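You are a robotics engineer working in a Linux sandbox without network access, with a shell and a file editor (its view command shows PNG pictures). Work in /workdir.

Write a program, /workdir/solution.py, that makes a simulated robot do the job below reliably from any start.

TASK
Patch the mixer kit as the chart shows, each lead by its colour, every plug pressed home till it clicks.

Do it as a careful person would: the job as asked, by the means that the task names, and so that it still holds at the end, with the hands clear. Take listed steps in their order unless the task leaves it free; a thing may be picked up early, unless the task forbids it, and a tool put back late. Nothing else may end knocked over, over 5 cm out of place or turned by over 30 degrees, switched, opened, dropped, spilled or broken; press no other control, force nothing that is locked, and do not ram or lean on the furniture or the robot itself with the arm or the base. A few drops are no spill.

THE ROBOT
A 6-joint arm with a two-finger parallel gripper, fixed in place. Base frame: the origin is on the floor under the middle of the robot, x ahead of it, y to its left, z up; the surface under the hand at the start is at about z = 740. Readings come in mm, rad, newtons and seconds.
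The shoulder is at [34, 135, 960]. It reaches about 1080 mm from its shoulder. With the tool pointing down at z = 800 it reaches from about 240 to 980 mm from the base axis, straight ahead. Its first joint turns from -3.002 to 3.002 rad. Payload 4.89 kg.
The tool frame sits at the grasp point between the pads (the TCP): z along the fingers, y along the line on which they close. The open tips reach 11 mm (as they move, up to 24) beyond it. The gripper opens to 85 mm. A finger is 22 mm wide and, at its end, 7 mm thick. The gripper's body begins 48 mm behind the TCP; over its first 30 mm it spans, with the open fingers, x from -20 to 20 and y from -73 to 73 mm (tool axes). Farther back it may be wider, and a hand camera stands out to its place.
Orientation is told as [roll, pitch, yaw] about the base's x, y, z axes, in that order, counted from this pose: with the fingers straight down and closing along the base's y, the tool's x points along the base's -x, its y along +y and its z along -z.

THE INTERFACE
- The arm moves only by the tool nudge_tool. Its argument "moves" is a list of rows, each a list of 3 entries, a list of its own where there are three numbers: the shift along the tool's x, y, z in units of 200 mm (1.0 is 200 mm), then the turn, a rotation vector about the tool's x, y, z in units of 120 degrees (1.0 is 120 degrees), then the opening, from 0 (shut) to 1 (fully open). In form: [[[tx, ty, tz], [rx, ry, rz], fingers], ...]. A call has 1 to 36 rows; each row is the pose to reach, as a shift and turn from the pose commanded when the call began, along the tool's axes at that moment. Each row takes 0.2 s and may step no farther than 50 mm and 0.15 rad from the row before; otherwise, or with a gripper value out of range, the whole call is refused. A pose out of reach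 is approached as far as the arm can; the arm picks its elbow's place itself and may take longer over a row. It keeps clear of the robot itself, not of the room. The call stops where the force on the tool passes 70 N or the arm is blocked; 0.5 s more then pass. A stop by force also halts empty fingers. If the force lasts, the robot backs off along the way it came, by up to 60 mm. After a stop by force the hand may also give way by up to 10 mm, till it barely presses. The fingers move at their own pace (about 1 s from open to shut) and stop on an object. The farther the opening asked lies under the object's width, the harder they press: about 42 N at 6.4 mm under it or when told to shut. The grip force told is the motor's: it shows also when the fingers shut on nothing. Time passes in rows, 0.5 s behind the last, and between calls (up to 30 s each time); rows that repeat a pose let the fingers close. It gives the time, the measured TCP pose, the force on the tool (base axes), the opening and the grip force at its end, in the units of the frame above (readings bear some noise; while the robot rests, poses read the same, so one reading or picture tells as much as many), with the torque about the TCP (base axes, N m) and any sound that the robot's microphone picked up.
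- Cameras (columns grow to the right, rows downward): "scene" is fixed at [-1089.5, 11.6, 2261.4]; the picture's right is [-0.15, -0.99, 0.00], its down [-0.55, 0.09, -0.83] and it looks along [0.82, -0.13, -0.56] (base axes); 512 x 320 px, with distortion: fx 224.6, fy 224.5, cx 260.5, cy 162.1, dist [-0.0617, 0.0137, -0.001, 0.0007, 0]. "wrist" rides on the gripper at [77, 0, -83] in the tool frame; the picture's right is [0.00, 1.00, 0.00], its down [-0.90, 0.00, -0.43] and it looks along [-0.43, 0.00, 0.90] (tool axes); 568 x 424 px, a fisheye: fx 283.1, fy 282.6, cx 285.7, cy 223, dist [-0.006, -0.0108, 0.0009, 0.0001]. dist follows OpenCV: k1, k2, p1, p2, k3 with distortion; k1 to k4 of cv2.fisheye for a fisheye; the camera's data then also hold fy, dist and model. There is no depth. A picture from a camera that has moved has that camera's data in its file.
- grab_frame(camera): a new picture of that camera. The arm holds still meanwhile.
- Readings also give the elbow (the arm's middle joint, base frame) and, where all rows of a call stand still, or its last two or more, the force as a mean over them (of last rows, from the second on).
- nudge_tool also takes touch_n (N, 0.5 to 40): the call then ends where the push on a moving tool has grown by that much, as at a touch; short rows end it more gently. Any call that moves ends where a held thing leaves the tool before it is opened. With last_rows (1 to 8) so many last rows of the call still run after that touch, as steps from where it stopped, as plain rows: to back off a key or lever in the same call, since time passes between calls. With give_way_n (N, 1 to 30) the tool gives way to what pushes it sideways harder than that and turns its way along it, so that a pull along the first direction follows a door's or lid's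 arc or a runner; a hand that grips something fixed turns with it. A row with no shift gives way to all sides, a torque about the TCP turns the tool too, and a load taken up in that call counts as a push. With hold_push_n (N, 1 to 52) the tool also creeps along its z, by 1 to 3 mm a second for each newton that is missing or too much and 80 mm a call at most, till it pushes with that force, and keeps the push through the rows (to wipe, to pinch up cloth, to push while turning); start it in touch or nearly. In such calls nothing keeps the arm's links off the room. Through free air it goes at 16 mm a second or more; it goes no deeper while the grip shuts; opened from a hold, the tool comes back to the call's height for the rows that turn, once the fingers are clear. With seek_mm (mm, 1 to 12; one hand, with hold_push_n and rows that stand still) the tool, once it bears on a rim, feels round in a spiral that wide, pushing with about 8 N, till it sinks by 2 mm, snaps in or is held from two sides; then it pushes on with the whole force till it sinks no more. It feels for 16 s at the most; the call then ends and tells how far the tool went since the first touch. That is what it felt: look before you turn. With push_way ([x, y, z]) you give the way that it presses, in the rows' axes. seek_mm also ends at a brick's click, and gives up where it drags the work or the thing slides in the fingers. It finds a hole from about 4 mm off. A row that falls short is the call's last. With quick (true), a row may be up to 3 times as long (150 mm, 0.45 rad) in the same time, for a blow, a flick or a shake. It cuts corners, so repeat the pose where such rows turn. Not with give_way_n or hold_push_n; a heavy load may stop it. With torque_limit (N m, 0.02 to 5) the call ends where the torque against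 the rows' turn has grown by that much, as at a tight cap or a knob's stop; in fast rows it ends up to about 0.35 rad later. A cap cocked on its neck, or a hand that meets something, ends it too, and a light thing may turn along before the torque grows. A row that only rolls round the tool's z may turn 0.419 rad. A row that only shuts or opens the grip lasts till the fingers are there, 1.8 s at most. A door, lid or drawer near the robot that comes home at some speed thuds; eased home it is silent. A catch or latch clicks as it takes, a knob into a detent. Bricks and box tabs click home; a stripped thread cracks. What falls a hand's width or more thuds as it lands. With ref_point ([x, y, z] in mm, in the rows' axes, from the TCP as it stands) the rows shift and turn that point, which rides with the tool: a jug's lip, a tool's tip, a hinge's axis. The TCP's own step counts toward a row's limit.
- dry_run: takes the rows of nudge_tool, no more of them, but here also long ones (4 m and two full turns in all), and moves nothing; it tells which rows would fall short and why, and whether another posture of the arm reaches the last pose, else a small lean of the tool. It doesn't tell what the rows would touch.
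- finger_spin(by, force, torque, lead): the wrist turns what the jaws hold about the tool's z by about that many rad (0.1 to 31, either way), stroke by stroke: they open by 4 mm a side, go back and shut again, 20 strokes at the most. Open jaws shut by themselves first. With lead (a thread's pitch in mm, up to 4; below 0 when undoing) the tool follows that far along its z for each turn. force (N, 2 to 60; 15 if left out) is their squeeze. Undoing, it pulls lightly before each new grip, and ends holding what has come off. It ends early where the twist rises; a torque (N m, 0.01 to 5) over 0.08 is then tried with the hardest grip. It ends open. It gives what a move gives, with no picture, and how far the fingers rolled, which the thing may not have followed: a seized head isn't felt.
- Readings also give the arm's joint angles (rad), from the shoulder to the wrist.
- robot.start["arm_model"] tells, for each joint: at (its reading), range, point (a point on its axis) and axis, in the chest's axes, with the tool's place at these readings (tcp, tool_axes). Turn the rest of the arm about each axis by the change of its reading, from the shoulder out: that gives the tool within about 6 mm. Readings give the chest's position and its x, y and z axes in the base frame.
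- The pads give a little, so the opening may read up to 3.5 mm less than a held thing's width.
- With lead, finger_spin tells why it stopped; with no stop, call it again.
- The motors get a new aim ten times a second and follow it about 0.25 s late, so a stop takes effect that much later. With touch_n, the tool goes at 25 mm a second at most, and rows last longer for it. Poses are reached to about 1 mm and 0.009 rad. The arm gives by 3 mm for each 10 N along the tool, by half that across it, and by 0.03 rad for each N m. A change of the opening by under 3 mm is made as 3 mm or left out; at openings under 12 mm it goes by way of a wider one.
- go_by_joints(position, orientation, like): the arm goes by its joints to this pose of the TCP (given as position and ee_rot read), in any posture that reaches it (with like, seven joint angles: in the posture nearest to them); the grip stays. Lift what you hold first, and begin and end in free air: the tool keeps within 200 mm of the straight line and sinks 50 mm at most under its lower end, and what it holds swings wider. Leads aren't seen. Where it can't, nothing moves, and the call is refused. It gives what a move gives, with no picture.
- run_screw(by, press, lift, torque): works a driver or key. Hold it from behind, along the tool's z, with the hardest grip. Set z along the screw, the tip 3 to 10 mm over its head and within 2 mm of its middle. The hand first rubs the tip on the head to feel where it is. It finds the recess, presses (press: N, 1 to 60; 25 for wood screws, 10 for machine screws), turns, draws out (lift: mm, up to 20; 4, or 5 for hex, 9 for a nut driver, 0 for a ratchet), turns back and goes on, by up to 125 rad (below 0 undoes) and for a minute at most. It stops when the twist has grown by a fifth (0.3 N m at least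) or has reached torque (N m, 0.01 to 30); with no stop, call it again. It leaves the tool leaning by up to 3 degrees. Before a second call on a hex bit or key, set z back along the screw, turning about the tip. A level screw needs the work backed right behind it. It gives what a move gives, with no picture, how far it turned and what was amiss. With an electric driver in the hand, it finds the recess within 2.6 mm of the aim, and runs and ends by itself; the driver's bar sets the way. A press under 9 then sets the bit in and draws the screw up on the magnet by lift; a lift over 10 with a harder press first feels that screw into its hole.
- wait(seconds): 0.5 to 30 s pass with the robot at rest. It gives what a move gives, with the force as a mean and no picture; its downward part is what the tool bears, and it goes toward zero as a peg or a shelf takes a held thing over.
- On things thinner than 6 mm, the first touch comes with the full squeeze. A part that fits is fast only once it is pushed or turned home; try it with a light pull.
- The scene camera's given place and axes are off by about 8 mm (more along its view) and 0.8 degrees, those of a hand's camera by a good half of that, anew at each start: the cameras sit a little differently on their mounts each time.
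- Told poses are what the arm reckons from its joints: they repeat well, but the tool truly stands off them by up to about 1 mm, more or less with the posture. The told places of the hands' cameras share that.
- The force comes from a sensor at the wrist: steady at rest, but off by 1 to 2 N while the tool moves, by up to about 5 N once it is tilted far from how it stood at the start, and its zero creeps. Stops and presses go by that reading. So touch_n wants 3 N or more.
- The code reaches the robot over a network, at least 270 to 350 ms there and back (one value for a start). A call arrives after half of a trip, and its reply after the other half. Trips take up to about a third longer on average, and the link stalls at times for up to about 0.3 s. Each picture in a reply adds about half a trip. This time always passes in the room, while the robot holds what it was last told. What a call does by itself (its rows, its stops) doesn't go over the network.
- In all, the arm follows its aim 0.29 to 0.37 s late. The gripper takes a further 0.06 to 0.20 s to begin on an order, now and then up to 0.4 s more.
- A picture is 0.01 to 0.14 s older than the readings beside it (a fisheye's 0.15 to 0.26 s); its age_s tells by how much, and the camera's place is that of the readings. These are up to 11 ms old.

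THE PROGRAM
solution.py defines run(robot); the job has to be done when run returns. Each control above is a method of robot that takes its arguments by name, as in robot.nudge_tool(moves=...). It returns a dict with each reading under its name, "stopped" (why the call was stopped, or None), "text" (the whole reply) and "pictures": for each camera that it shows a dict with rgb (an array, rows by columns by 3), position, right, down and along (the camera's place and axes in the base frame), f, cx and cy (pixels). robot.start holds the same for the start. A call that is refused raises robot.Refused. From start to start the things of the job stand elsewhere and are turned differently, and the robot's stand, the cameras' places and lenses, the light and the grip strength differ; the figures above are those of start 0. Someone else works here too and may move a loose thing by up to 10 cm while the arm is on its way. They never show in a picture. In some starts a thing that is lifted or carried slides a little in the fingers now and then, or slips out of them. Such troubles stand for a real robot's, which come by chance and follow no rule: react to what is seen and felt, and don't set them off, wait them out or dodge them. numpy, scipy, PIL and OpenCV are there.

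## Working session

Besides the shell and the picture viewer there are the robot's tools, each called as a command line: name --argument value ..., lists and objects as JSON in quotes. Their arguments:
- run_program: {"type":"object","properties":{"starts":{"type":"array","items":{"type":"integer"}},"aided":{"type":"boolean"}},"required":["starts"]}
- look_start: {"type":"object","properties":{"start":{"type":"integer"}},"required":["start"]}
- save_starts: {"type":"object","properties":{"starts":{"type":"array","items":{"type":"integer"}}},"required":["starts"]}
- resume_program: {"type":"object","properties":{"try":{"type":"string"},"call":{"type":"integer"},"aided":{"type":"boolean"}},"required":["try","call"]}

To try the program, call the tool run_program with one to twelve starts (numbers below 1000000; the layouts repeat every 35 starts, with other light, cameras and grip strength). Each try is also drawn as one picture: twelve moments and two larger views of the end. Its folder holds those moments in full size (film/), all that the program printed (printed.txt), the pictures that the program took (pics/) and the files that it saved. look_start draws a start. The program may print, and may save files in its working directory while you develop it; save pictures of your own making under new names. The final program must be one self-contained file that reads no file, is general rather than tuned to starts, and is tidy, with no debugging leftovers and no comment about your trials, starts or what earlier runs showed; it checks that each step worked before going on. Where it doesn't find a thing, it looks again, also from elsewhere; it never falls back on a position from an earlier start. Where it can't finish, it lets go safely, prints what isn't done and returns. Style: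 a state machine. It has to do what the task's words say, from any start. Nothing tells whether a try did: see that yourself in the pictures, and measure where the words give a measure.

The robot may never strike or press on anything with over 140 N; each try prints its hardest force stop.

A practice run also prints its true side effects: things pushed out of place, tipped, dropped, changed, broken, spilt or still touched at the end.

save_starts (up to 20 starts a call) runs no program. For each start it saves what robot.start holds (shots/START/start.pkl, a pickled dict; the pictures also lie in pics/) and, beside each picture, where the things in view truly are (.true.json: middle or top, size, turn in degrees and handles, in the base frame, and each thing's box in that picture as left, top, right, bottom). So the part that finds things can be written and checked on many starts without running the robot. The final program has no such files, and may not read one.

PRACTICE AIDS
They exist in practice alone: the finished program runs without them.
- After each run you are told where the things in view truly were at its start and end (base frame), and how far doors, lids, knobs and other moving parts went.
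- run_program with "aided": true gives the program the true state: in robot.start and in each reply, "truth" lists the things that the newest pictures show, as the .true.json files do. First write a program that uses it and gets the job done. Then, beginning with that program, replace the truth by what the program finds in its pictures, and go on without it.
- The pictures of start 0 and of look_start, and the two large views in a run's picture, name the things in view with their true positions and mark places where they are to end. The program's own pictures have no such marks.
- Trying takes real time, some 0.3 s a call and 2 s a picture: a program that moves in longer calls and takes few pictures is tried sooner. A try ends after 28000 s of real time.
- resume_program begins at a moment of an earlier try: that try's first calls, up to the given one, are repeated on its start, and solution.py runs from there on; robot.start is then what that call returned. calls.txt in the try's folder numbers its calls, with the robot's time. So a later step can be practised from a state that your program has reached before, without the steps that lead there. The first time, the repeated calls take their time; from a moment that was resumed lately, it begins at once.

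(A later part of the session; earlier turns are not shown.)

```bash
cd /workdir && cat src/30_chart.py src/35_plugs.py src/40_room.py
```

```text
# ---------------------------------------------------------------- colours

HUES = {"red": (2.0, 16.0, 0.42), "yellow": (52.0, 12.0, 0.45), "green": (122.0, 35.0, 0.27), "blue": (218.0, 22.0, 0.42)}
LEADS = {"red": "bnc", "yellow": "bnc", "blue": "bnc", "black": "hdmi", "green": "rj45"}


def ramp(x, low, high):
    return np.clip((x - low) / (high - low), 0.0, 1.0)


def likeness(view, colour):
    """Per pixel, from 0 to 1, how much the picture has a lead's colour."""
    hue, saturation, value = cv2.split(cv2.cvtColor(view.balanced(), cv2.COLOR_RGB2HSV))
    if colour == "black":
        return ramp(value, 0.72, 0.38) * ramp(saturation * value, 0.2, 0.1)
    middle, spread, least = HUES[colour]
    off = np.abs((hue - middle + 180) % 360 - 180)
    return ramp(off, spread + 3, spread - 3) * ramp(saturation, least - 0.17, least + 0.17) * ramp(value, 0.06, 0.14)


# ---------------------------------------------------------------- the chart

# The card leans back; places on it are (across, up the slope) from the middle of its lower edge.
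CHART_SIZE, CHART_LEAN, CHART_FOOT = (420.0, 300.0), math.radians(30), 5.0
CHART_ROWS = 203.0 - 44.5 * np.arange(5)
BAR_HALF_LENGTH = 71.0
GLYPHS = {
    "A": ("..#..", ".#.#.", ".#.#.", ".#.#.", "#####", "#...#", "#...#"),
    "B": ("####.", "#...#", "#...#", "####.", "#...#", "#...#", "####."),
    "C": (".###.", "#...#", "#....", "#....", "#....", "#...#", ".###."),
    "1": ("..#..", "###..", "..#..", "..#..", "..#..", "..#..", "#####"),
    "2": (".###.", "#...#", "....#", "..##.", ".#...", "#....", "#####"),
    "3": (".###.", "#...#", "....#", "..##.", "....#", "#...#", ".###."),
}


class Chart:
    def __init__(self, x, y, yaw, table):
        self.foot = np.array([x, y, table + CHART_FOOT])
        self.across, self.back = heading(yaw), heading(yaw + math.pi / 2)
        self.slope = math.cos(CHART_LEAN) * UP + math.sin(CHART_LEAN) * self.back

    def at(self, across, up):
        return self.foot + np.multiply.outer(across, self.across) + np.multiply.outer(up, self.slope)


def colour_bar(view, colour, kit):
    """End pixels of the chart's bar of a colour: the thickest long straight streak behind the board."""
    labels, count = ndimage.label(likeness(view, colour) > 0.5)
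    best = (0, None)
    for label in 1 + np.flatnonzero(np.bincount(labels.ravel())[1:count + 1] > 120):
        pixels = np.argwhere(labels == label)[:, ::-1].astype(float)
        middle = pixels.mean(axis=0)
        _, spread, axes = np.linalg.svd(pixels - middle, full_matrices=False)
        length, width = spread * math.sqrt(12 / len(pixels))
        behind = kit.local(view.on_level(middle, kit.table))[1] > BOARD[3]
        if behind and 50 < length < 220 and width < 0.15 * length and len(pixels) > best[0]:
            ends = middle + np.outer([-0.5, 0.5], axes[0] * length)
            best = (len(pixels), ends[np.argsort(view.rays(ends) @ kit.u)])
    return best[1]


def locate_chart(view, kit):
    """The chart's pose and the colour of each row from the top, or None."""
    bars = {colour: colour_bar(view, colour, kit) for colour in HUES}
    if any(ends is None for ends in bars.values()):
        return None
    order = sorted(bars, key=lambda colour: -view.rays(bars[colour])[:, 2].sum())
    fits = []
    for black_row in range(5):
        colours = order[:black_row] + ["black"] + order[black_row:]

        def misses(x):
            chart = Chart(*x, kit.table)
            ends = np.array([-BAR_HALF_LENGTH, BAR_HALF_LENGTH])
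            return np.concatenate([(view.project(chart.at(ends, np.full(2, up))) - bars[colour]).ravel()
                                   for colour, up in zip(colours, CHART_ROWS) if colour != "black"])

        fit = least_squares(misses, [*kit.world([160, 240, 0])[:2], kit.pose[3]], loss="soft_l1", x_scale="jac")
        fits.append((np.median(np.abs(fit.fun)), Chart(*fit.x, kit.table), colours))
    miss, chart, colours = min(fits, key=lambda fit: fit[0])
    return (chart, colours) if miss < 2.0 else None


def last_sign_scores(view, chart, side, row, signs):
    """How well the last sign in a row's left (-1) or right (+1) box matches each of the given signs."""
    pitch = 0.4
    centre = chart.at(side * 130.0, CHART_ROWS[row] + 6.5)
    grey = view.sample(grid(centre, chart.across, -chart.slope, 54.5, 14.5, pitch)).mean(axis=2)
    ink = ramp(grey, np.percentile(grey, 85), np.percentile(grey, 2))
    labels = ndimage.label(ink > 0.5)[0]
    marks = [box for box in ndimage.find_objects(labels)
             if 9 < (box[0].stop - box[0].start) * pitch < 27 and (box[1].stop - box[1].start) * pitch > 5]
    if not marks:
        return np.zeros(len(signs))
    mark = cv2.resize(ink[max(marks, key=lambda box: box[1].stop)], (5, 7), interpolation=cv2.INTER_AREA)
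    return np.array([np.corrcoef(mark.ravel(), [c == "#" for c in "".join(GLYPHS[sign])])[0, 1] for sign in signs])


def read_chart(view, chart, colours):
    """For each lead its front-row socket and its mixer socket, or None if the print is not clear."""
    rows = [row for row, colour in enumerate(colours) if LEADS[colour] == "bnc"]
    routes = {colour: [name for name, (kind, _) in SOCKETS.items() if kind == LEADS[colour]]
              for colour in colours if LEADS[colour] != "bnc"}
    for side, word, signs in ((-1, "CAMERA ", "ABC"), (1, "IN ", "123")):
        scores = np.nan_to_num([last_sign_scores(view, chart, side, row, signs) for row in rows])
        picks = linear_sum_assignment(scores, maximize=True)[1]
        if np.sum(picks == scores.argmax(axis=1)) < 3 or scores.max(axis=1).min() < 0.4:
            return None
        for row, pick in zip(rows, picks):
            routes.setdefault(colours[row], []).append(word + signs[pick])
    return routes


# ---------------------------------------------------------------- plugs

# Plug frame: origin in the middle of the body's front face, x toward the nose, y along the body's width.
BODY_LENGTH, BOOT_LENGTH, CABLE = 28.0, 12.0, 4.2
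SHAPES = {
    "bnc": {"width": 14.0, "height": 14.0, "nose": 10.0, "colour_ends": -12.0},
    "hdmi": {"width": 20.0, "height": 12.0, "nose": 9.0, "colour_ends": 0.0},
    "rj45": {"width": 15.0, "height": 13.0, "nose": 13.0, "colour_ends": 0.0},
}


def ring(x, radius):
    a = np.arange(16) * math.pi / 8
    return np.column_stack([np.full(16, x), radius * np.cos(a), radius * np.sin(a)])


def coloured_parts(kind):
    """Corner points of the plug's coloured convex parts: its body and its boot."""
    shape = SHAPES[kind]
    if kind == "bnc":
        body = np.vstack([ring(x, shape["width"] / 2) for x in (shape["colour_ends"], -BODY_LENGTH)])
    else:
        half = np.array([BODY_LENGTH, shape["width"], shape["height"]]) / 2
        signs = np.array([[x, y, z] for x in (-1, 1) for y in (-1, 1) for z in (-1, 1)])
        body = np.vstack([signs * (half - 1.0 + np.eye(3)[k]) for k in range(3)]) - [half[0], 0, 0]
    return body, np.vstack([ring(-BODY_LENGTH, 4.4), ring(-BODY_LENGTH - BOOT_LENGTH, 2.4)])


class Plug:
    def __init__(self, colour, face, angles):
        """angles: bearing of the nose, its dip under the level, and the roll about the plug's length."""
        self.colour, self.kind = colour, LEADS[colour]
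        self.shape = SHAPES[self.kind]
        self.face, self.angles = np.array(face, float), np.array(angles, float)
        self.axes = turn(UP * angles[0]) @ turn([0, angles[1], 0]) @ turn([angles[2], 0, 0])
        self.way = self.axes[:, 0]
        self.middle = self.along(-BODY_LENGTH / 2)
        self.on_edge = abs(math.sin(angles[2])) > 0.7
        self.breadth, self.depth = [self.shape[key] for key in ("width", "height")[::-1 if self.on_edge else 1]]

    def along(self, x):
        return self.face + np.multiply.outer(x, self.way)

    def world(self, local):
        return self.face + np.asarray(local) @ self.axes.T


def plug_stencils(kind):
    """Weights that score a plan of a colour (1 mm a pixel) for a plug, at each of 36 bearings."""
    shape = SHAPES[kind]
    half, front = shape["width"] / 2, shape["colour_ends"]
    p = grid(np.zeros(2), np.array([1.0, 0.0]), np.array([0.0, 1.0]), 32, 32, 1.0)
    stencils = []
    for angle in np.arange(36) * math.pi / 18:
        x = p @ heading(angle)[:2] + (front - BODY_LENGTH) / 2
        y = np.abs(p @ heading(angle + math.pi / 2)[:2])
        rear = -BODY_LENGTH - x
        zones = [(0.7, (x < front - 1) & (rear < -1) & (y < half - 1)),
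                 (0.3, (rear > 0) & (rear < 16) & (y < 3.5 - 0.14 * rear)),
                 (-0.35, (x > front + 2.5) & (x < front + 11) & (y < half)),
                 (-0.35, (x < front) & (rear < 0) & (y > half + 2) & (y < half + 5)),
                 (-0.3, (rear > 3.5) & (rear < 14) & (y > 6) & (y < half + 4))]
        stencils.append(sum(weight * zone / zone.sum() for weight, zone in zones).astype(np.float32))
    return stencils


STENCILS = {kind: plug_stencils(kind) for kind in SHAPES}


def spot_plugs(view, colour, kit, centre, reach, level=0.0, hidden=None):
    """Plugs of a colour that lie within reach of a centre, roughly, as (score, plug), the clearest first."""
    shape = SHAPES[LEADS[colour]]
    points = grid(at_height(centre, kit.table + level + shape["height"] / 2), kit.u, kit.v, reach, reach, 1.0)
    image = likeness(view, colour)
    if hidden is not None:
        image = np.where(hidden, np.float32(0), image)
    seen = view.shows(points)
    plan = view.sample(points, image) * seen
    depth = cv2.distanceTransform((plan > 0.5).astype(np.uint8), cv2.DIST_L2, 5)
    cores = (depth > 4.6) & (depth == ndimage.maximum_filter(depth, 7)) & (ndimage.maximum_filter(depth, 21) < 19)
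    padded = np.pad(plan, 42)
    found = []
    for row, col in np.argwhere(cores):
        window = padded[row:row + 85, col:col + 85]
        scores = np.array([cv2.matchTemplate(window, stencil, cv2.TM_CCORR) for stencil in STENCILS[LEADS[colour]]])
        k, down, right = np.unravel_index(scores.argmax(), scores.shape)
        yaw = kit.pose[3] + k * math.pi / 18
        middle = points[row, col] + (right - 10) * kit.u + (down - 10) * kit.v
        plug = Plug(colour, middle + heading(yaw) * (BODY_LENGTH - shape["colour_ends"]) / 2, [yaw, 0, 0])
        if scores.max() > 0.55 and view.shows(plug.along(np.array([-42.0, 4.0]))).all():
            found.append((float(scores.max()), plug))
    return distinct(found)


def distinct(found):
    kept = []
    for score, plug in sorted(found, key=lambda item: -item[0]):
        if all(np.linalg.norm(plug.along(-18.0) - other.along(-18.0)) > 12 for _, other in kept):
            kept.append((score, plug))
    return kept


def outline_marks(view, image, plug, reach):
    """Points on the plug's outline (plug frame), the outline's normals, and the pixels where the colour ends."""
    parts = coloured_parts(plug.kind)
    hulls = [view.project(plug.world(part)).astype(np.float32) for part in parts]
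    points, normals = [], []
    for part, pixels, other in zip(parts, hulls, hulls[::-1]):
        order, cover = cv2.convexHull(pixels, returnPoints=False).ravel(), cv2.convexHull(other)
        lengths = np.linalg.norm(pixels[np.roll(order, -1)] - pixels[order], axis=1)
        ends = np.cumsum(lengths)
        for s in np.arange(0.5, ends[-1], max(2.0, ends[-1] / 60)):
            i = np.searchsorted(ends, s)
            a, b, t = order[i], order[(i + 1) % len(order)], 1 - (ends[i] - s) / lengths[i]
            pixel, edge = pixels[a] + t * (pixels[b] - pixels[a]), (pixels[b] - pixels[a]) / lengths[i]
            point = part[a] + t * (part[b] - part[a])
            if point[0] > 0.5 - BODY_LENGTH - BOOT_LENGTH and cv2.pointPolygonTest(cover, pixel.tolist(), True) < -1.5:
                points.append(point)
                normals.append([edge[1], -edge[0]])
    points, normals = np.array(points), np.array(normals)
    steps = np.arange(-reach - 2, reach + 2.1, 0.5)
    start = view.project(plug.world(points))
    lines = (start[:, None] + steps[None, :, None] * normals[:, None]).astype(np.float32)
    profile = cv2.remap(image, lines[..., 0], lines[..., 1], cv2.INTER_LINEAR)
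    fall = profile[:, :-8] - profile[:, 8:]
    best = np.argmax(fall * (1 - 0.3 * np.abs(steps[4:-4]) / reach), axis=1)
    near = np.take_along_axis(profile, best[:, None] + np.arange(9), axis=1)
    drop = np.maximum(near[:, :-1] - near[:, 1:], 0) + 1e-6
    offset = steps[best] + drop @ (0.25 + 0.5 * np.arange(8)) / drop.sum(axis=1)
    good = (fall[np.arange(len(best)), best] > 0.45) & view.shows(plug.world(points))
    return points[good], normals[good], (start + offset[:, None] * normals)[good], len(points)


def fit_plug(views, plug, firmness):
    """Fit a plug's outline to pictures; firmness weighs its height and dip against change.

    Returns the plug and the share of its outline that the pictures bear out."""
    images = [likeness(view, plug.colour) for view in views]
    first = plug
    weights = np.array([0.02, 0.02, firmness, 0.5, 30 * firmness, 2.0 if plug.kind != "bnc" else 100.0])

    def moved(x):
        trial = Plug(first.colour, np.zeros(3), first.angles + x[3:])
        return Plug(first.colour, first.along(-20.0) + x[:3] + 20 * trial.way, trial.angles)

    x = np.zeros(7)
    for reach in (9, 6, 3, 2):
        marks = [outline_marks(view, image, plug, reach) for view, image in zip(views, images)]

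        def misses(x):
            trial = moved(x[:6])
            gaps = [np.sum((view.project(trial.world(points)) - pixels) * normals, axis=1) + x[6]
                    for view, (points, normals, pixels, _) in zip(views, marks)]
            return np.concatenate(gaps + [weights * x[:6], [2.0 * x[6]]])

        fit = least_squares(misses, x, loss="soft_l1", f_scale=0.6, x_scale=[1, 1, 1, 0.05, 0.05, 0.1, 1], max_nfev=15)
        x, plug = fit.x, moved(fit.x[:6])
    return plug, np.sum(np.abs(fit.fun[:-7]) < 1.0) / sum(mark[3] for mark in marks)


def level_by_parallax(plug, view, others):
    """The plug, spotted on the table in one view, moved along that line of sight to where other views show it."""
    sight = unit(view.place - plug.middle)
    shifts = np.arange(0.0, 62.0, 2.0)[:, None] * sight / sight[2]
    spine = plug.along(np.linspace(plug.shape["colour_ends"] - 3, -BODY_LENGTH, 6))
    rim = [plug.world([[x, y, 0.0] for x in (-16.0, -24.0)]) for y in (-3.0, 3.0)]
    points = shifts[:, None] + np.vstack([spine, *rim])
    scores = np.mean([other.sample(points, likeness(other, plug.colour)).mean(axis=1) for other in others], axis=0)
    return Plug(plug.colour, plug.face + shifts[np.argmax(scores - shifts[:, 2] / 200)], plug.angles)


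def settled(plug, table):
    """A plug that was measured as all but flat on the table is flat on it."""
    level = table + plug.depth / 2
    if abs(plug.middle[2] - level) > 1.2 or abs(plug.angles[1]) > 0.045:
        return plug
    return Plug(plug.colour, at_height(plug.face, level), plug.angles * [1, 0, 1])


# ---------------------------------------------------------------- keeping clear

# Blocks of the kit: from u, to u, from v, to v, height.
BOXES = np.array([(-30, 30, -35, 35, 40), (50, 110, -35, 35, 40), (130, 190, -35, 35, 40), (211, 281, -35, 35, 40),
                  (302, 362, -35, 35, 40), (22, 310, 84, 160, 52)], float)
BLOCKS = np.vstack([BOXES, BOARD])
CANOPY = np.array([[-100.0, 460.0, -70.0, 200.0, 190.0]])
STAND_RADIUS, STAND_TOP = 235.0, 815.0


@functools.lru_cache(maxsize=None)
def hand_spheres(gap):
    """Spheres (x, y, z, radius in the tool frame) that cover the hand, the wrist and the camera."""
    half = gap / 2
    tip = math.sqrt(57.15 ** 2 - (half - 5) ** 2) - 33.15
    finger = [(x, half + 3.25, tip - z, 3.25) for x in (-7.75, 0, 7.75) for z in (3.25, 10)]
    finger += [(x, half + 6, tip - z, 6) for x in (-6, 6) for z in (17, 26)]
    finger += [(x, y, z, 12) for x in (-8, 8) for y, z in ((half + 9, -24), (half + 21, -36), (51, -64))]
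    spheres = [(x, side * y, z, r) for x, y, z, r in finger for side in (-1, 1)]
    spheres += [(*(41 * heading(k * math.pi / 4))[:2], -96, 16) for k in range(8)]
    spheres += [(0, -20, -68, 24), (0, 20, -68, 24), (0, 0, -140, 50), (0, 0, -190, 50), (0, 0, -HAND_LENGTH, 72)]
    spheres += [(79, 0, -90, 24), (58, 0, -100, 18)]
    return np.array(spheres, float)


def arm_spheres(pose, joints):
    """Spheres (base frame) that cover the first wrist joint and the forearm, and those of the shoulder and upper arm."""
    p, R = pose
    q0, side, link = arm_plane(p, R[:, 2])
    wrist = p - HAND_LENGTH * R[:, 2] - WRIST_LINK * link
    end = wrist - SIDE_OFFSET * side
    upper = UPPER_ARM * (math.cos(joints[1]) * UP + math.sin(joints[1]) * heading(q0))
    outer = [wrist] + [end + t * (SHOULDER + upper - end) for t in (0, 0.25, 0.5)]
    inner = [SHOULDER, SHOULDER - 100 * UP] + [SHOULDER + SIDE_OFFSET * side + t * upper for t in np.linspace(0, 1, 6)]
    return [np.array([[*point, 72.0] for point in points]) for points in (outer, inner)]


def placed(spheres, pose):
    return np.column_stack([pose[0] + spheres[:, :3] @ pose[1].T, spheres[:, 3]])


def gap_between(a, b):
    """Smallest gap between two sets of spheres."""
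    if len(a) == 0 or len(b) == 0:
        return math.inf
    return float(np.min(np.linalg.norm(a[:, None, :3] - b[None, :, :3], axis=2) - a[:, 3:] - b[:, 3]))


def plug_spheres(plug):
    radius = (plug.shape["width"] + plug.shape["height"]) / 4
    return np.array([[*plug.along(x), r] for x, r in ((5, 4.5), (-6, radius), (-14, radius), (-22, radius), (-33, 4))])


def seated_plug(kit, socket, colour):
    return Plug(colour, kit.socket(socket), [kit.pose[3] + math.pi / 2, math.pi / 2, 0.0])


class Room:
    """The things that the arm must not touch."""

    def __init__(self, kit):
        self.kit, self.chart = kit, None
        self.seated, self.seated_spheres = {}, np.zeros((0, 4))

    def block_gaps(self, points, blocks=BLOCKS):
        q = self.kit.local(points)[:, None]
        out = np.stack([np.maximum(blocks[:, 0] - q[..., 0], q[..., 0] - blocks[:, 1]),
                        np.maximum(blocks[:, 2] - q[..., 1], q[..., 1] - blocks[:, 3]), q[..., 2] - blocks[:, 4]], -1)
        return np.min(np.linalg.norm(np.maximum(out, 0), axis=-1) + np.minimum(out.max(axis=-1), 0), axis=1)

    def chart_gaps(self, points):
        """Distance from the chart's wedge, or from all the room that it may take while it is not located."""
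        chart, half = self.chart, CHART_SIZE[0] / 2
        if chart is None:
            chart, half = Chart(*self.kit.world([160, 185, 0])[:2], self.kit.pose[3], self.kit.table), half + 110
        q = points - chart.foot
        out = np.column_stack([np.abs(q @ chart.across) - half, q @ cross(chart.across, chart.slope),
                               q[:, 2] - CHART_SIZE[1] * math.cos(CHART_LEAN)])
        return np.maximum(out.max(axis=1), np.linalg.norm(np.maximum(out[:, [0, 2]], 0), axis=1) + np.minimum(
            out[:, [0, 2]].max(axis=1), 0)) - 8

    def clearance(self, pose, gap, canopy=False):
        """The arm's smallest gap to the kit, the chart and the table (mm); far below zero if out of reach."""
        joints = joints_for(*pose)
        if joints is None:
            return -1000.0
        hand, (forearm, upper_arm) = placed(hand_spheres(gap), pose), arm_spheres(pose, joints)
        spheres = np.vstack([hand, forearm])
        points, radii = spheres[:, :3], spheres[:, 3]
        gaps = [points[:, 2] - self.kit.table + np.where(radii < 10, 2.0, 0), self.chart_gaps(points),
                self.block_gaps(points, np.vstack([BLOCKS, CANOPY]) if canopy else BLOCKS),
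                np.maximum(np.hypot(points[:, 0], points[:, 1]) - STAND_RADIUS, points[:, 2] - STAND_TOP)]
        return min(float(np.min(gaps - radii)), gap_between(hand, upper_arm), gap_between(spheres, self.seated_spheres))

    def seat(self, socket, colour):
        """Note a plug that stands in a socket; the stiff start of its cable counts with it."""
        self.seated[socket] = colour
        place = self.kit.socket(socket)
        column = [[*(place + z * UP), r] for z, r in ((8, 10), (21, 10), (35, 6), (44, 4))]
        self.seated_spheres = np.vstack([self.seated_spheres, column])

    def support(self, point):
        """Height of what is under a point."""
        u, v, _ = self.kit.local(point)
        under = (BLOCKS[:, 0] < u) & (u < BLOCKS[:, 1]) & (BLOCKS[:, 2] < v) & (v < BLOCKS[:, 3])
        return self.kit.table + BLOCKS[under, 4].max(initial=0.0)

    def in_sight(self, eye, points):
        lines = points[:, None] + np.linspace(0.04, 0.6, 20)[:, None] * (eye - points)[:, None]
        return self.block_gaps(lines.reshape(-1, 3), BOXES).min() > 0

    def mask(self, view, colour):
        """The pixels in which the kit, the chart or a seated plug could pass for a loose plug of a colour."""
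        t = np.linspace(0, 1, 9)
        square = np.array([(a, b) for a in t for b in t if a in (0, 1) or b in (0, 1)])
        boxes = {"black": BOXES, "blue": BOXES[3:4]}.get(colour, [])
        solids = [self.kit.world([(u0 - 2 + a * (u1 - u0 + 4), v0 - 2 + b * (v1 - v0 + 14), z)
                                  for a, b in square for z in (BOARD[4], top + 1)]) for u0, u1, v0, v1, top in boxes]
        for socket in (name for name, seated in self.seated.items() if seated == colour):
            solids.append(self.kit.socket(socket) + [13 * heading(a * 2 * math.pi) + z * UP for a in t for z in (0, 42)])
        if self.chart is not None:
            solids.append(self.chart.at((square[:, 0] - 0.5) * CHART_SIZE[0], square[:, 1] * CHART_SIZE[1]))
        mask = np.zeros(view.rgb.shape[:2], np.uint8)
        for points in solids:
            cv2.fillConvexPoly(mask, cv2.convexHull(np.round(view.project(points)).astype(np.int32)), 1)
        return mask > 0
```

```bash
cd /workdir && cat src/45_grasps.py src/47_held.py src/50_hand.py
```

```text
# ---------------------------------------------------------------- grasps

PAD_CORNER = np.array([-11.0, 0.0, 24.0])
PLUG_IN_TILTS = np.radians([60, 55, 50, 45])
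MOVING_TILTS = np.radians([30, 15, 0, 45, -15])


class Grasp:
    """A hold on a lying plug from above, with the hand leaning back over the cable by tilt.

    With a tilt near 60 degrees the nose stands out beyond the fingers, so that it can be plugged in.
    A turned hand has its camera on the cable's side."""

    def __init__(self, plug, tilt, play=8.0, aside=0.0, turned=False, back=None):
        self.plug, self.tilt, self.manner = plug, tilt, (play, aside, turned, back)
        self.gap = plug.breadth + 2 * play
        across = unit(cross(UP, plug.way))
        top = cross(plug.way, across)
        R = np.column_stack([math.cos(tilt) * plug.way + math.sin(tilt) * top, -across,
                             math.sin(tilt) * plug.way - math.cos(tilt) * top])
        back = 5 + 22 * math.cos(tilt) if back is None else back
        corner = PAD_CORNER * [math.copysign(1, tilt + 1e-6), 1, 1]
        p = plug.along(-back + (22 if tilt < 0 else 0)) - (plug.depth / 2 - 1.2) * top - R @ corner
        self.pose = (p + aside * across, R * [-1, -1, 1] if turned else R)
        self.axes = self.pose[1].T @ np.column_stack([plug.way, across, top])
        self.face = self.pose[1].T @ (plug.face - p)

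    def onto(self, plug):
        """The same grasp for a better measure of the plug."""
        return Grasp(plug, self.tilt, *self.manner)

    def taken_at(self, pose):
        """Note where the hand really closed; the fingers bring the plug to their middle."""
        self.face = pose[1].T @ (self.plug.face - pose[0]) * [1, 0, 1]

    def after(self, slip):
        """The hold once the plug has slipped by (slide, lift, pivot)."""
        grasp = copy.copy(self)
        grasp.face, grasp.axes = self.face + self.axes @ slipped(np.zeros(3), *slip), self.axes @ turn([0, -slip[2], 0])
        return grasp

    def tip(self, pose):
        return pose[0] + pose[1] @ (self.face + self.plug.shape["nose"] * self.axes[:, 0])

    def holding(self, face, way, top):
        """The tool's pose that puts the plug's face at a place, its nose along way and its upper side toward top."""
        R = np.column_stack([way, cross(top, way), top]) @ self.axes.T
        return face - R @ self.face, R

    def over(self, mouth, side, height):
        """The tool's pose with the plug upright and its tip at a height over a socket's mouth."""
        return self.holding(mouth + (height + self.plug.shape["nose"]) * UP, -UP, heading(side))


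def backed_off(pose, distance):
    return pose[0] - distance * pose[1][:, 2], pose[1]


def raised(pose, height):
    return pose[0] + height * UP, pose[1]


def lifted(pose, level):
    return at_height(pose[0], max(pose[0][2], level)), pose[1]


def roomiest_grasp(room, plug, neighbours, tilt, turned=False, back=None):
    """The grasp with this tilt whose fingers keep best off the neighbours, and by how much; or None."""
    others = np.vstack([np.zeros((0, 4))] + [plug_spheres(other) for other in neighbours])
    best = None
    for play, aside in ((8, 0), (5, 0), (6, 3), (6, -3), (3, 0)):
        grasp = Grasp(plug, tilt, play, aside, turned, back)
        if min(room.clearance(raised(grasp.pose, up), grasp.gap) for up in (0, 25, 70)) < 0:
            continue
        free = gap_between(placed(hand_spheres(grasp.gap), grasp.pose), others)
        if best is None or free > best[1] + 1:
            best = (grasp, free)
        if free > 2:
            break
    return best


def plugging_side(room, grasp, socket):
    """The best (cost, bearing) toward which the hand can lean as it plugs in, or None.

    A flat plug has to lie along its slot."""
    kit, plug = room.kit, grasp.plug
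    if plug.kind == "bnc":
        sides = np.arange(12) * math.pi / 6
    else:
        sides = np.array([0, math.pi]) + (0 if plug.on_edge else math.pi / 2)
    for cost, side in sorted((abs(wrap(side - math.radians(LEANS[socket]))), kit.pose[3] + side) for side in sides):
        poses = [grasp.over(kit.socket(socket), side, height) for height in (-plug.shape["nose"], 20, 60, 110)]
        if all(room.clearance(pose, round(grasp.gap)) > 0 for pose in poses):
            return cost, side
    return None


def plan_plugging(room, plug, neighbours, socket):
    """The best (cost, grasp) that takes a plug from where it lies into a socket, or None."""
    plans = []
    for tilt in PLUG_IN_TILTS:
        grasp, free = roomiest_grasp(room, plug, neighbours, tilt) or (None, -math.inf)
        side = plugging_side(room, grasp, socket) if free >= -1 else None
        if side is not None:
            plans.append((side[0] + 4 * (PLUG_IN_TILTS[0] - tilt) + 0.2 * max(0, 2 - free), grasp))
    return min(plans, key=lambda plan: plan[0], default=None)


def moving_grasps(room, plug, neighbours):
    """The grasps, the best first, that can take a plug only to lay it elsewhere."""
    grasps = []
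    for rank, (tilt, turned) in enumerate(itertools.product(MOVING_TILTS, (False, True))):
        grasp, free = roomiest_grasp(room, plug, neighbours, tilt, turned, 15 + 11 * math.cos(tilt)) or (None, None)
        if grasp is not None:
            grasps.append((0.05 * rank + 0.3 * max(0, 2 - free), grasp))
    return [grasp for _, grasp in sorted(grasps, key=lambda item: item[0])]


def plan_laying(room, grasps, neighbours, socket, tether):
    """The best (grasp, plug as laid) that brings a plug to where it can be taken for plugging in, or None."""
    kit, plug = room.kit, grasps[0].plug
    anchor, start = kit.local(kit.socket(tether or socket)), kit.local(plug.face)
    pointing = 0.0 if tether is None and start[0] < anchor[0] else math.pi
    spots = []
    for u, v, swing in itertools.product((0, -50, 50, -100, 100), (-170, -130, -210), (0, 0.4, -0.4, math.pi)):
        laid = Plug(plug.colour, kit.world([anchor[0] + u, v, plug.depth / 2]), [kit.pose[3] + pointing + swing, 0, plug.angles[2]])
        crowd = min([np.linalg.norm(other.middle - laid.middle) for other in neighbours], default=100)
        spots.append((abs(u) / 100 + abs(v + (170 if tether else 130)) / 100 + abs(swing) + max(0, 70 - crowd) / 15, laid))
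    for _, laid in sorted(spots, key=lambda spot: spot[0]):
        for grasp in grasps:
            pose = grasp.holding(laid.face, laid.way, UP)
            if all(room.clearance(raised(pose, up), round(grasp.gap)) > 0 for up in (5, 70)):
                if plan_plugging(room, laid, neighbours, socket) is not None:
                    return grasp, laid
                break
    return None


# ---------------------------------------------------------------- the plug in the hand

GRIP_CENTRE = np.array([-20.0, 0.0, 0.0])


def cross_edges(plug):
    """Edges across a held plug that the camera sees: the kind of contrast, and points right of the plug's middle."""
    if plug.kind == "bnc":
        return [("any", [(9.8, 0.5, 3.8), (9.8, 1.5, 3.6)]), ("deeper", [(-12.0, 3.5, 6.1), (-12.0, 5.0, 4.9)]),
                ("lighter", [(-27.1, 1.0, 6.9), (-27.1, 3.0, 6.3)])]
    top, nose_top = plug.depth / 2, HOLES[plug.kind][0 if plug.on_edge else 1] / 2 - 0.8
    return [("any", [(plug.shape["nose"] - 0.2, y, nose_top) for y in (0.5, 2.0)]),
            ("deeper", [(-0.3, y, top - 0.2) for y in (0.5, 2.0)]), ("lighter", [(-26.5, y, top) for y in (1.0, 3.5)])]


def row_contrasts(view):
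    """From 0 to 1, how sharply the picture changes from one row to the next, for each kind of contrast."""
    tone = cv2.GaussianBlur(np.log(view.rgb.astype(np.float32) + 20), (0, 0), sigmaX=1.2, sigmaY=0.6)
    slopes = {"any": np.linalg.norm(np.gradient(tone, axis=0), axis=2),
              "deeper": np.maximum(-np.gradient(tone.min(axis=2), axis=0), 0),
              "lighter": np.maximum(np.gradient(tone.max(axis=2), axis=0), 0)}
    return {kind: slope / (0.04 + ndimage.maximum_filter1d(slope, 5, axis=0)) for kind, slope in slopes.items()}


def slipped(point, slide, lift, pivot):
    """A point of the plug (plug frame) after the plug has moved between the pads."""
    x, y, z = point - GRIP_CENTRE
    c, s = np.cos(pivot), np.sin(pivot)
    return GRIP_CENTRE + np.stack([slide + c * x - s * z, y + 0 * slide, lift + s * x + c * z], axis=-1)


def find_slip(view, grasp):
    """How the held plug has moved between the pads, as (slide, lift, pivot), and how well the picture bears that out."""
    p, R = view.pose
    origin, axes = p + R @ grasp.face, R @ grasp.axes
    contrasts, shifts = row_contrasts(view), np.arange(-60, 60.1, 0.25)
    edges = []
    for kind, half in cross_edges(grasp.plug):
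        points = np.vstack([half, np.array(half) * [1, -1, 1]])
        u, v = view.project(origin + points @ axes.T).T
        profile = ndimage.map_coordinates(contrasts[kind], np.broadcast_arrays(v[:, None] + shifts, u[:, None]), order=1)
        edges.append((points.mean(axis=0), profile.mean(axis=0)))
    best = np.zeros(3)
    for reach, step in (((12, 5, 0.7), (0.25, 1.0, 0.025)), ((1.2, 1.5, 0.06), (0.1, 0.15, 0.006))):
        slip = np.meshgrid(*[b + np.arange(-round(r / s), round(r / s) + 1) * s for b, r, s in zip(best, reach, step)])
        match = np.mean([np.interp(view.project(origin + slipped(point, *slip) @ axes.T)[..., 1]
                                   - view.project(origin + axes @ point)[1], shifts, profile)
                         for point, profile in edges], axis=0)
        rarity = sum(cost * np.log1p((s / usual) ** 2) for s, cost, usual in zip(slip, (0.02, 0.04, 0.03), (1.2, 1.0, 0.05)))
        at = np.unravel_index(np.argmax(match - rarity), match.shape)
        best = np.array([s[at] for s in slip])
    return best, float(match[at])


def find_mouth(view, kit, socket, side):
    """The line of sight to a socket's hole, judged by the part of its plate that a plug above it leaves in view."""
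    pitch, reach, centre = 0.4, 4.0, kit.socket(socket) + 5 * heading(side)
    axes = (heading(side + math.pi / 2), heading(side))
    pattern = socket_pattern(SOCKETS[socket][0], kit.local(grid(centre, *axes, 17.2, 12, pitch)) - SOCKETS[socket][1])
    patch = view.sample(grid(centre, *axes, 17.2 + reach, 12 + reach, pitch))[..., 0]
    quality, at = match_pattern(patch, pattern)
    shift = at * pitch - reach
    return unit(kit.socket(socket) + shift[0] * axes[0] + shift[1] * axes[1] - view.place) if quality > 0.6 else None


# ---------------------------------------------------------------- moving the hand

FULL_GAP, LOOK_GAP = 85.0, 30.0


class Hand:
    """The robot's controls in terms of poses in the base frame."""

    def __init__(self, robot):
        self.robot = robot
        self.reply = robot.start
        self.gap = self.reply["finger_gap"]
        self.mount = np.zeros(6)
        self.clicked = False

    @property
    def pose(self):
        return tool_pose(self.reply)

    @property
    def force(self):
        return np.array(self.reply.get("mean force", self.reply["wrist_force"]), float)

    @property
    def width(self):
        return self.reply["finger_gap"]

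    def follow(self, poses, gap=None, **options):
        """Run through the poses; False if the robot stopped on the way or fell short."""
        self.gap = self.gap if gap is None else gap
        for i in range(0, len(poses), 36):
            p0, R0 = self.pose
            moves = [[(R0.T @ (p - p0) / 200).tolist(), (rotvec_of(R0.T @ R) / math.radians(120)).tolist(),
                      min(1.0, self.gap / FULL_GAP)] for p, R in poses[i:i + 36]]
            self.reply = self.robot.nudge_tool(moves=moves, **options)
            self.clicked |= any(word in str(self.reply.get("heard")) for word in ("snap", "click"))
            if self.reply["stopped"] or np.linalg.norm(self.pose[0] - poses[i:i + 36][-1][0]) > 5:
                return False
        return True

    def go(self, *goals, gap=None, step=40.0, **options):
        poses = [self.pose]
        for goal in goals:
            poses += between(poses[-1], goal, step=step)
        return self.follow(poses[1:], gap, **options)

    def shift(self, by, **options):
        p, R = self.pose
        return self.go((p + by, R), **options)

    def grip(self, gap):
        self.follow([self.pose], gap)

    def press_down(self, force, shifts=np.zeros((8, 3)), **options):
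        """Bear down with a force while the hand goes through some level shifts."""
        p, R = self.pose
        self.follow([(p + shift, R) for shift in shifts], hold_push_n=force, push_way=(-R[2]).tolist(), **options)

    def look(self):
        return View(self.robot.grab_frame(camera="wrist")["pictures"]["wrist"], self.pose, self.width, self.mount)
```

```bash
cd /workdir && cat src/60_job.py
```

```text
# ---------------------------------------------------------------- the job

# The leads are patched from right to left, and the hand leans away from those that are done (degrees from u).
ORDER = ("green", "black", "yellow", "red", "blue")
LEANS = {"CAMERA A": 180, "CAMERA B": 180, "CAMERA C": -90, "ENCODER": -90, "ROUTER": -90,
         "IN 1": 180, "IN 2": 180, "IN 3": 180, "PROGRAM": -90, "NETWORK": -90}
SEARCH_STATIONS = ((-170, 110), (500, 110), (160, -120), (-130, -110), (450, -110), (-330, 60), (660, 60), (160, 110))
SKY, LEASH, TRIES = 235.0, 270.0, 7


class Job:
    """The state machine: each state is a method that returns the next state, or None at the end."""

    def __init__(self, robot):
        self.hand = Hand(robot)
        self.picture = robot.start.get("pictures", {}).get("wrist")
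        self.kit = self.room = self.view = None
        self.routes, self.last_seen = {}, {}
        self.attempts = collections.Counter()
        self.colour = self.socket = self.plug = self.grasp = self.laid = None
        self.neighbours, self.close_views = [], []
        self.side = self.mouth = self.rim = self.held = None
        self.misses = 0

    # ---- ways of moving and looking

    @property
    def front(self):
        return self.kit.pose[3] - math.pi / 2

    @property
    def tether(self):
        """The socket that holds the other end of the lead in work, if any."""
        return next((name for name in self.routes[self.colour] if name in self.room.seated), None)

    @property
    def has_plug(self):
        return self.hand.gap == 0 and abs(self.hand.width - self.grasp.plug.breadth) < 3

    def clear_path(self, goals, open_air=()):
        """The poses through the goals, or None; the legs in open_air also keep above the leads."""
        poses, gap = [self.hand.pose], round(max(self.hand.width, self.hand.gap))
        least = min(-1.0, self.room.clearance(poses[0], gap) - 2)
        for leg, goal in enumerate(goals):
            part = between(poses[-1], goal)
            canopy = leg in open_air and bool(self.room.seated)
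            if any(self.room.clearance(pose, gap, canopy) < (-1.0 if leg else least) for pose in part):
                return None
            poses += part
        if self.hand.gap == 0 and self.tether is not None:
            spans = np.linalg.norm([p - self.kit.socket(self.tether) - 40 * UP for p, _ in poses], axis=1)
            if spans.max() > max(LEASH, spans[0] + 5):
                return None
        return poses[1:]

    def follow_first(self, ways):
        """Follow the first clear one of some (goals, legs in open air); False if none is clear or the arm stops."""
        for goals, open_air in ways:
            poses = self.clear_path(goals, open_air)
            if poses is not None:
                return self.hand.follow(poses)
        note("no way")
        return False

    def travel(self, goal, gap):
        """Take the empty hand to a pose through free air: straight if that is clear, else up, across and down."""
        start, sky = self.hand.pose, self.kit.table + SKY
        home = viewing_pose(self.kit.world([160, -40, 0]), 400, self.front)
        ways = [([lifted(start, sky), lifted(goal, sky), goal], [1]),
                ([raised(start, 60), lifted(goal, sky), goal], [1]), ([lifted(start, sky), raised(goal, 60), goal], [1]),
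                ([lifted(start, sky), home, lifted(goal, sky), goal], [1, 2]),
                ([raised(start, 60), home, raised(goal, 60), goal], []), ([home, raised(goal, 60), goal], [])]
        if start[0][2] > self.kit.table + 75:
            ways.insert(0, ([goal], [0]) if goal[0][2] > self.kit.table + 75 else ([raised(goal, 45), goal], [0]))
        self.hand.gap = gap
        return self.follow_first(ways)

    def bring(self, goal):
        """Take the held plug to a pose, over the seated plugs and within the length of its lead."""
        start, table = self.hand.pose, self.kit.table
        ways = []
        for height, share in itertools.product((200, 240, 160), (0.4, 0.15, 0.7)):
            midway = at_height(start[0] + share * (goal[0] - start[0]), table + height)
            ways += [([raised(start, 35), (midway, R), lifted(goal, table + height), goal], [])
                     for R in (start[1], halfway(start, goal), goal[1])]
        return self.follow_first(ways)

    def look_at(self, target, distance, sides, slant):
        """A picture of a target from the first of the sides that the arm can get to, or None."""
        for extra, side in itertools.product((0, 50), sides):
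            pose = viewing_pose(target, distance + extra, side, slant)
            if self.room.clearance(pose, LOOK_GAP, canopy=bool(self.room.seated)) > 5 and self.travel(pose, LOOK_GAP):
                return self.hand.look()
        return None

    def side_view(self, plug, side):
        """A close picture of a lying plug from its left (1) or right (-1), or None."""
        across, points = heading(plug.angles[0] + side * math.pi / 2), plug.along(np.array([4.0, -14.0, -42.0])) + 4 * UP
        lens_sides = plug.angles[0] + np.array([0, 0.6, 1.3, 2.0, 2.6, -0.5]) * side
        for (aside, height), lens_side in itertools.product(((105, 205), (115, 260), (55, 230), (60, 300)), lens_sides):
            slant = max(0.0, math.atan2(aside * across @ heading(lens_side), height))
            pose = viewing_pose(plug.middle, 0.0, lens_side, slant)
            pose = (pose[0] + aside * across + height * UP, pose[1])
            sight = View(self.picture, pose, 0.0, self.hand.mount)
            if (sight.shows(points).all() and self.room.in_sight(sight.place, points)
                    and self.room.clearance(pose, LOOK_GAP, bool(self.room.seated)) > 0 and self.travel(pose, LOOK_GAP)):
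                return self.hand.look()
        return None

    def loose_plugs(self, view, centre, reach):
        return [(score, plug) for colour in LEADS
                for score, plug in spot_plugs(view, colour, self.kit, centre, reach, hidden=self.room.mask(view, colour))]

    def plan(self, plug, neighbours):
        """(cost, grasp, plug as laid), or None; the last is None where the plug can go straight to its socket."""
        plan = plan_plugging(self.room, plug, neighbours, self.socket)
        if plan is not None:
            return plan[0] + np.linalg.norm(plug.face - self.kit.socket(self.socket)) / 200, plan[1], None
        grasps = moving_grasps(self.room, plug, neighbours)
        plan = plan_laying(self.room, grasps, neighbours, self.socket, self.tether) if grasps else None
        return plan and (20 + np.linalg.norm(plug.face) / 200, *plan)

    def land_free_end(self, landings, then):
        """Lift the lead till it hangs, lower it so that its free plug comes to lie on a spot, and go on to a pose.

        A landing is the spot and the way and top of the held plug while it is lowered."""
        start, table = self.hand.pose, self.kit.table
        here = self.grasp.tip(start)
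        for (spot, way, top), height, drawn_in in itertools.product(landings, (480, 410), (0.0, 0.25, 0.6)):
            places = [at_height(here + drawn_in * (spot - here), table + height),
                      at_height(spot, table + height), at_height(spot, table + 85)]
            poses = self.clear_path([raised(start, 50)] + [self.grasp.holding(place, way, top) for place in places] + [then])
            if poses is not None:
                note("hang", self.kit.local(spot), top @ self.kit.axes, height, drawn_in)
                self.last_seen[self.colour] = spot
                return self.hand.follow(poses)
        note("no hang")
        return self.bring(then)

    # ---- states

    def find_kit(self):
        hand = self.hand
        view = View(hand.robot.start["pictures"]["wrist"], hand.pose, hand.width)
        for spare in ([600, 200], [550, -100], [450, 450], [700, 100], [600, 200]):
            outline = board_outline(view)
            middle = at_height(spare, TABLE_GUESS) if outline is None else outline[0]
            hand.go(viewing_pose(middle, 400, bearing(middle) + math.pi), gap=LOOK_GAP)
            view = hand.look()
            outline = board_outline(view)
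            if outline is None:
                continue
            middle, _, angle = outline
            side = angle - math.copysign(math.pi / 2, heading(angle + math.pi / 2) @ middle)
            hand.go(viewing_pose(middle, 330, side))
            self.view = hand.look()
            self.kit = recognise_kit(self.view)
            if self.kit is not None:
                self.room = Room(self.kit)
                return self.calibrate
            view = self.view
        return None

    def calibrate(self):
        views = [self.view]
        for u, distance, side, slant in ((110, 225, -1.2, 0.25), (160, 200, 0, 0), (160, 230, 0, 0.55), (220, 225, 1.2, 0.25)):
            views.append(self.look_at(self.kit.world([u, 50, 45]), distance, [self.front + side], slant))
        views = [view for view in views if view is not None]
        for reach in (12.0, 3.0):
            sightings = sight_sockets(views, self.kit, reach)
            self.kit, self.hand.mount, miss = fit_kit(sightings, self.kit, self.hand.mount)
        self.room.kit = self.kit
        note("kit", self.kit.pose, miss, len(sightings), "base", self.kit.local([0, 0, 740]))
        return self.read_chart

    def read_chart(self):
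        view = self.look_at(self.kit.world([160, 320, 130]), 330, [self.front], 0.7)
        self.room.chart, colours = locate_chart(view, self.kit)
        chart = self.room.chart
        for side in (-1, 1):
            self.look_at(chart.at(side * 125.0, 115.0), 200, [bearing(-chart.back)], 0.8)
        self.routes = {"red": ["CAMERA A", "IN 2"], "yellow": ["CAMERA B", "IN 3"], "blue": ["CAMERA C", "IN 1"],
                       "green": ["ROUTER", "NETWORK"], "black": ["ENCODER", "PROGRAM"]}
        return self.next_plug

    def next_plug(self):
        for colour in ORDER:
            socket = next((name for name in self.routes[colour] if name not in self.room.seated), None)
            if socket is not None and self.attempts[socket] < TRIES:
                self.colour, self.socket = colour, socket
                self.attempts[socket] += 1
                note("=====", colour, socket)
                return self.search
        return None

    def search(self):
        stations = [self.kit.world([u, v, 0]) for u, v in SEARCH_STATIONS]
        if self.colour in self.last_seen:
            known = at_height(self.last_seen[self.colour], self.kit.table)
            stations = [known] + sorted(stations, key=lambda station: np.linalg.norm(station - known))
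        for station in stations:
            view = self.look_at(station, 360, self.front + np.array([0, 0.8, -0.8, 1.6, -1.6]), 0.1)
            if view is None:
                continue
            found = [plug for score, plug in self.loose_plugs(view, station, 280) if score > 0.7]
            self.last_seen.update({plug.colour: plug.middle for plug in found[::-1]})
            plans = [(self.plan(plug, [other for other in found if other is not plug]), plug)
                     for plug in found if plug.colour == self.colour]
            plans = [(plan[0], plug) for plan, plug in plans if plan is not None]
            note("search", self.kit.local(station)[:2], [self.kit.local(p.middle)[:2].round() for p in found if p.colour == self.colour], [c for c, _ in plans])
            if plans:
                self.view, self.plug = view, min(plans, key=lambda item: item[0])[1]
                self.neighbours = [other for other in found if other is not self.plug]
                return self.measure
        self.attempts[self.socket] += 3
        note("NOT FOUND", truth=self)
        return self.next_plug

    def measure(self):
        self.close_views = [view for view in (self.side_view(self.plug, side) for side in (1, -1)) if view is not None]
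        if self.close_views:
            plug = level_by_parallax(self.plug, self.view, self.close_views)
            self.plug, share = fit_plug([self.view] + self.close_views, plug, 0.05)
            note("measured", share, len(self.close_views), plug=self.plug)
            plan = self.plan(self.plug, self.neighbours) if share > 0.45 else None
            if plan is not None:
                _, self.grasp, self.laid = plan
                return self.pick_up
        return self.next_plug

    def pick_up(self):
        hand = self.hand
        note("grasp", math.degrees(self.grasp.tilt), self.grasp.gap, self.laid is not None)
        if not self.travel(raised(self.grasp.pose, 25), self.grasp.gap):
            note("TRAVEL FAILED", hand.reply["stopped"])
            return self.next_plug
        view = hand.look()
        plug, share = fit_plug([view], self.plug, 2.0)
        if share < 0.3 or np.linalg.norm(plug.middle - self.plug.middle) > 4:
            note("MOVED", share, plug.face - self.plug.face)
            return self.next_plug
        self.plug = settled(fit_plug(self.close_views + [view], self.plug, 0.05)[0], self.kit.table)
        self.grasp = self.grasp.onto(self.plug)
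        if not hand.go(raised(self.grasp.pose, 8), self.grasp.pose, step=8, touch_n=4):
            note("TOUCHED", hand.pose[0] - self.grasp.pose[0], hand.force)
            hand.shift(1.0 * UP)
        hand.grip(0)
        self.grasp.taken_at(hand.pose)
        note("gripped", hand.width, hand.reply["grasp_force"], plug=self.plug)
        if self.plug.kind != "bnc" and abs(hand.width - self.plug.depth) < abs(hand.width - self.plug.breadth):
            self.grasp.plug = Plug(self.colour, self.plug.face, self.plug.angles + [0, 0, math.pi / 2])
        if not self.has_plug:
            return self.let_go
        return self.carry if self.laid is None else self.lay_down

    def put_back(self):
        """The hold will not do for plugging in: find a place to lay the plug and take it anew."""
        if not self.has_plug:
            return self.let_go
        plan = plan_laying(self.room, [self.grasp], self.neighbours, self.socket, self.tether)
        note("PUT BACK", plan is not None)
        self.laid = plan and plan[1]
        return self.lay_down

    def lay_down(self):
        hand, laid = self.hand, self.laid
        if laid is not None:
            above = raised(self.grasp.holding(laid.face, laid.way, UP), 20)
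            if self.tether is None:
                self.land_free_end([(laid.face - out * self.kit.v, laid.way, UP) for out in (60, 20)], above)
            else:
                self.bring(above)
        if self.has_plug:
            tip = self.grasp.tip(hand.pose)
            hand.go(raised(hand.pose, self.room.support(tip) - tip[2]), step=6, touch_n=4)
        self.last_seen[self.colour] = hand.pose[0]
        return self.let_go

    def let_go(self):
        hand = self.hand
        note("let go", hand.width, hand.reply["stopped"])
        hand.grip(self.grasp.gap)
        hand.shift(60 * UP)
        note("laid", snap=self)
        return self.next_plug

    def carry(self):
        side = plugging_side(self.room, self.grasp, self.socket)
        if side is None:
            return self.put_back
        kit, self.side, self.held = self.kit, side[1], self.grasp
        self.mouth, self.rim, self.misses = kit.socket(self.socket), None, 0
        hover = self.grasp.over(self.mouth, self.side, 28)
        if self.tether is None:
            landings = [(at_height(self.mouth + 25 * way * kit.u - out * kit.v, kit.table), -UP, way * kit.u)
                        for way, out in ((-1, 185), (-1, 160), (1, 185), (1, 160), (-1, 130), (1, 130))]
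            arrived = self.land_free_end(landings, hover)
        else:
            arrived = self.bring(hover)
        note("hover", math.degrees(wrap(self.side - kit.pose[3])), self.hand.width, self.hand.force, self.hand.reply["stopped"])
        return self.aim if arrived and self.has_plug else self.put_back

    def aim(self):
        """Look at the held plug and the socket together, and set the one over the other."""
        hand, before = self.hand, self.held
        hand.go(before.over(self.mouth, self.side, 12), step=5, touch_n=5)
        view = hand.look()
        slip, match = find_slip(view, self.grasp)
        note("aim", slip[:2], math.degrees(slip[2]), match, grasp=self.grasp)
        if not self.has_plug or match < 0.5 or abs(slip[2]) > 0.11 + 0.03 * self.attempts[self.socket]:
            return self.withdraw
        slight = np.linalg.norm(self.grasp.after(slip).tip(hand.pose) - self.grasp.tip(hand.pose)) < 2.5
        self.held = self.grasp.after(slip * (0.5 if slight and self.rim is None else 1.0))
        sight = find_mouth(view, self.kit, self.socket, self.side)
        if sight is not None and self.rim is None:
            self.mouth = view.place + sight * (sight @ (self.mouth - view.place))
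        elif sight is not None:
            self.mouth = view.place + sight * (self.held.tip(self.rim)[2] - view.place[2]) / sight[2]
        note(" mouth", sight is not None, (self.mouth - self.kit.socket(self.socket)) @ self.kit.axes)
        return self.enter

    @property
    def depth(self):
        """How far the held plug's tip is under the socket's mouth."""
        return self.mouth[2] - self.held.tip(self.hand.pose)[2]

    def enter(self):
        hand = self.hand
        hand.clicked = False
        hand.go(self.held.over(self.mouth, self.side, 3), step=5, touch_n=5)
        hand.go(self.held.over(self.mouth, self.side, -7), step=1.5, touch_n=6)
        note(" enter", self.depth, hand.force @ self.kit.axes)
        if self.depth < 1.5 and self.misses >= 1:
            hand.press_down(7, np.zeros((3, 3)), seek_mm=4)
            note(" SEEK", self.depth, (self.held.tip(hand.pose) - self.mouth) @ self.kit.axes, hand.reply["stopped"])
        return self.press_home if hand.clicked or self.depth >= 1.5 else self.missed

    def missed(self):
        """The tip came down on the plate beside the hole, which at least tells the plate's height."""
        hand = self.hand
        self.misses += 1
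        note(" MISSED", self.misses)
        touch = raised(hand.pose, 0.3)
        self.rim = touch if self.rim is None or touch[0][2] > self.rim[0][2] else self.rim
        hand.shift((max(self.depth, 0) + 6) * UP)
        return self.aim if self.misses < 3 and self.has_plug else self.withdraw

    def press_home(self):
        hand, lean, start = self.hand, heading(self.side), self.depth
        back = (self.mouth - self.held.tip(hand.pose)) @ lean * lean
        centring = np.outer(np.minimum(np.arange(1, 9) / 3, 1), 0.7 * back)
        sway = np.outer([0, 1, 1, 0, -1, -1, 0, 0], lean)
        for force, shifts in ((14, centring), (20, 0 * sway), (26, 0 * sway), (26, 2 * sway), (32, 3 * sway), (38, 0 * sway), (44, 0 * sway)):
            if hand.clicked or self.depth > self.plug.shape["nose"] + 3:
                break
            if force > 20 and self.depth < min(start + 1, 3.5):
                return self.missed
            hand.press_down(force, shifts)
            note(" push", force, self.depth, (self.held.tip(hand.pose) - self.mouth)[:2] @ self.kit.axes[:2, :2], hand.force @ self.kit.axes, hand.reply.get("heard"))
        return self.release if hand.clicked else self.withdraw

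    def withdraw(self):
        self.hand.go(self.held.over(self.mouth, self.side, 30), step=5)
        note("WITHDRAW", self.hand.width, self.hand.force)
        return self.put_back

    def release(self):
        hand = self.hand
        self.room.seat(self.socket, self.colour)
        hand.grip(self.plug.breadth + 14)
        free = hand.go(backed_off(hand.pose, 50), lifted(backed_off(hand.pose, 50), self.kit.table + SKY), step=5, touch_n=5)
        note("released", free, hand.force, snap=self)
        return self.next_plug


def run(robot):
    state = Job(robot).find_kit
    while state is not None:
        state = state()
```

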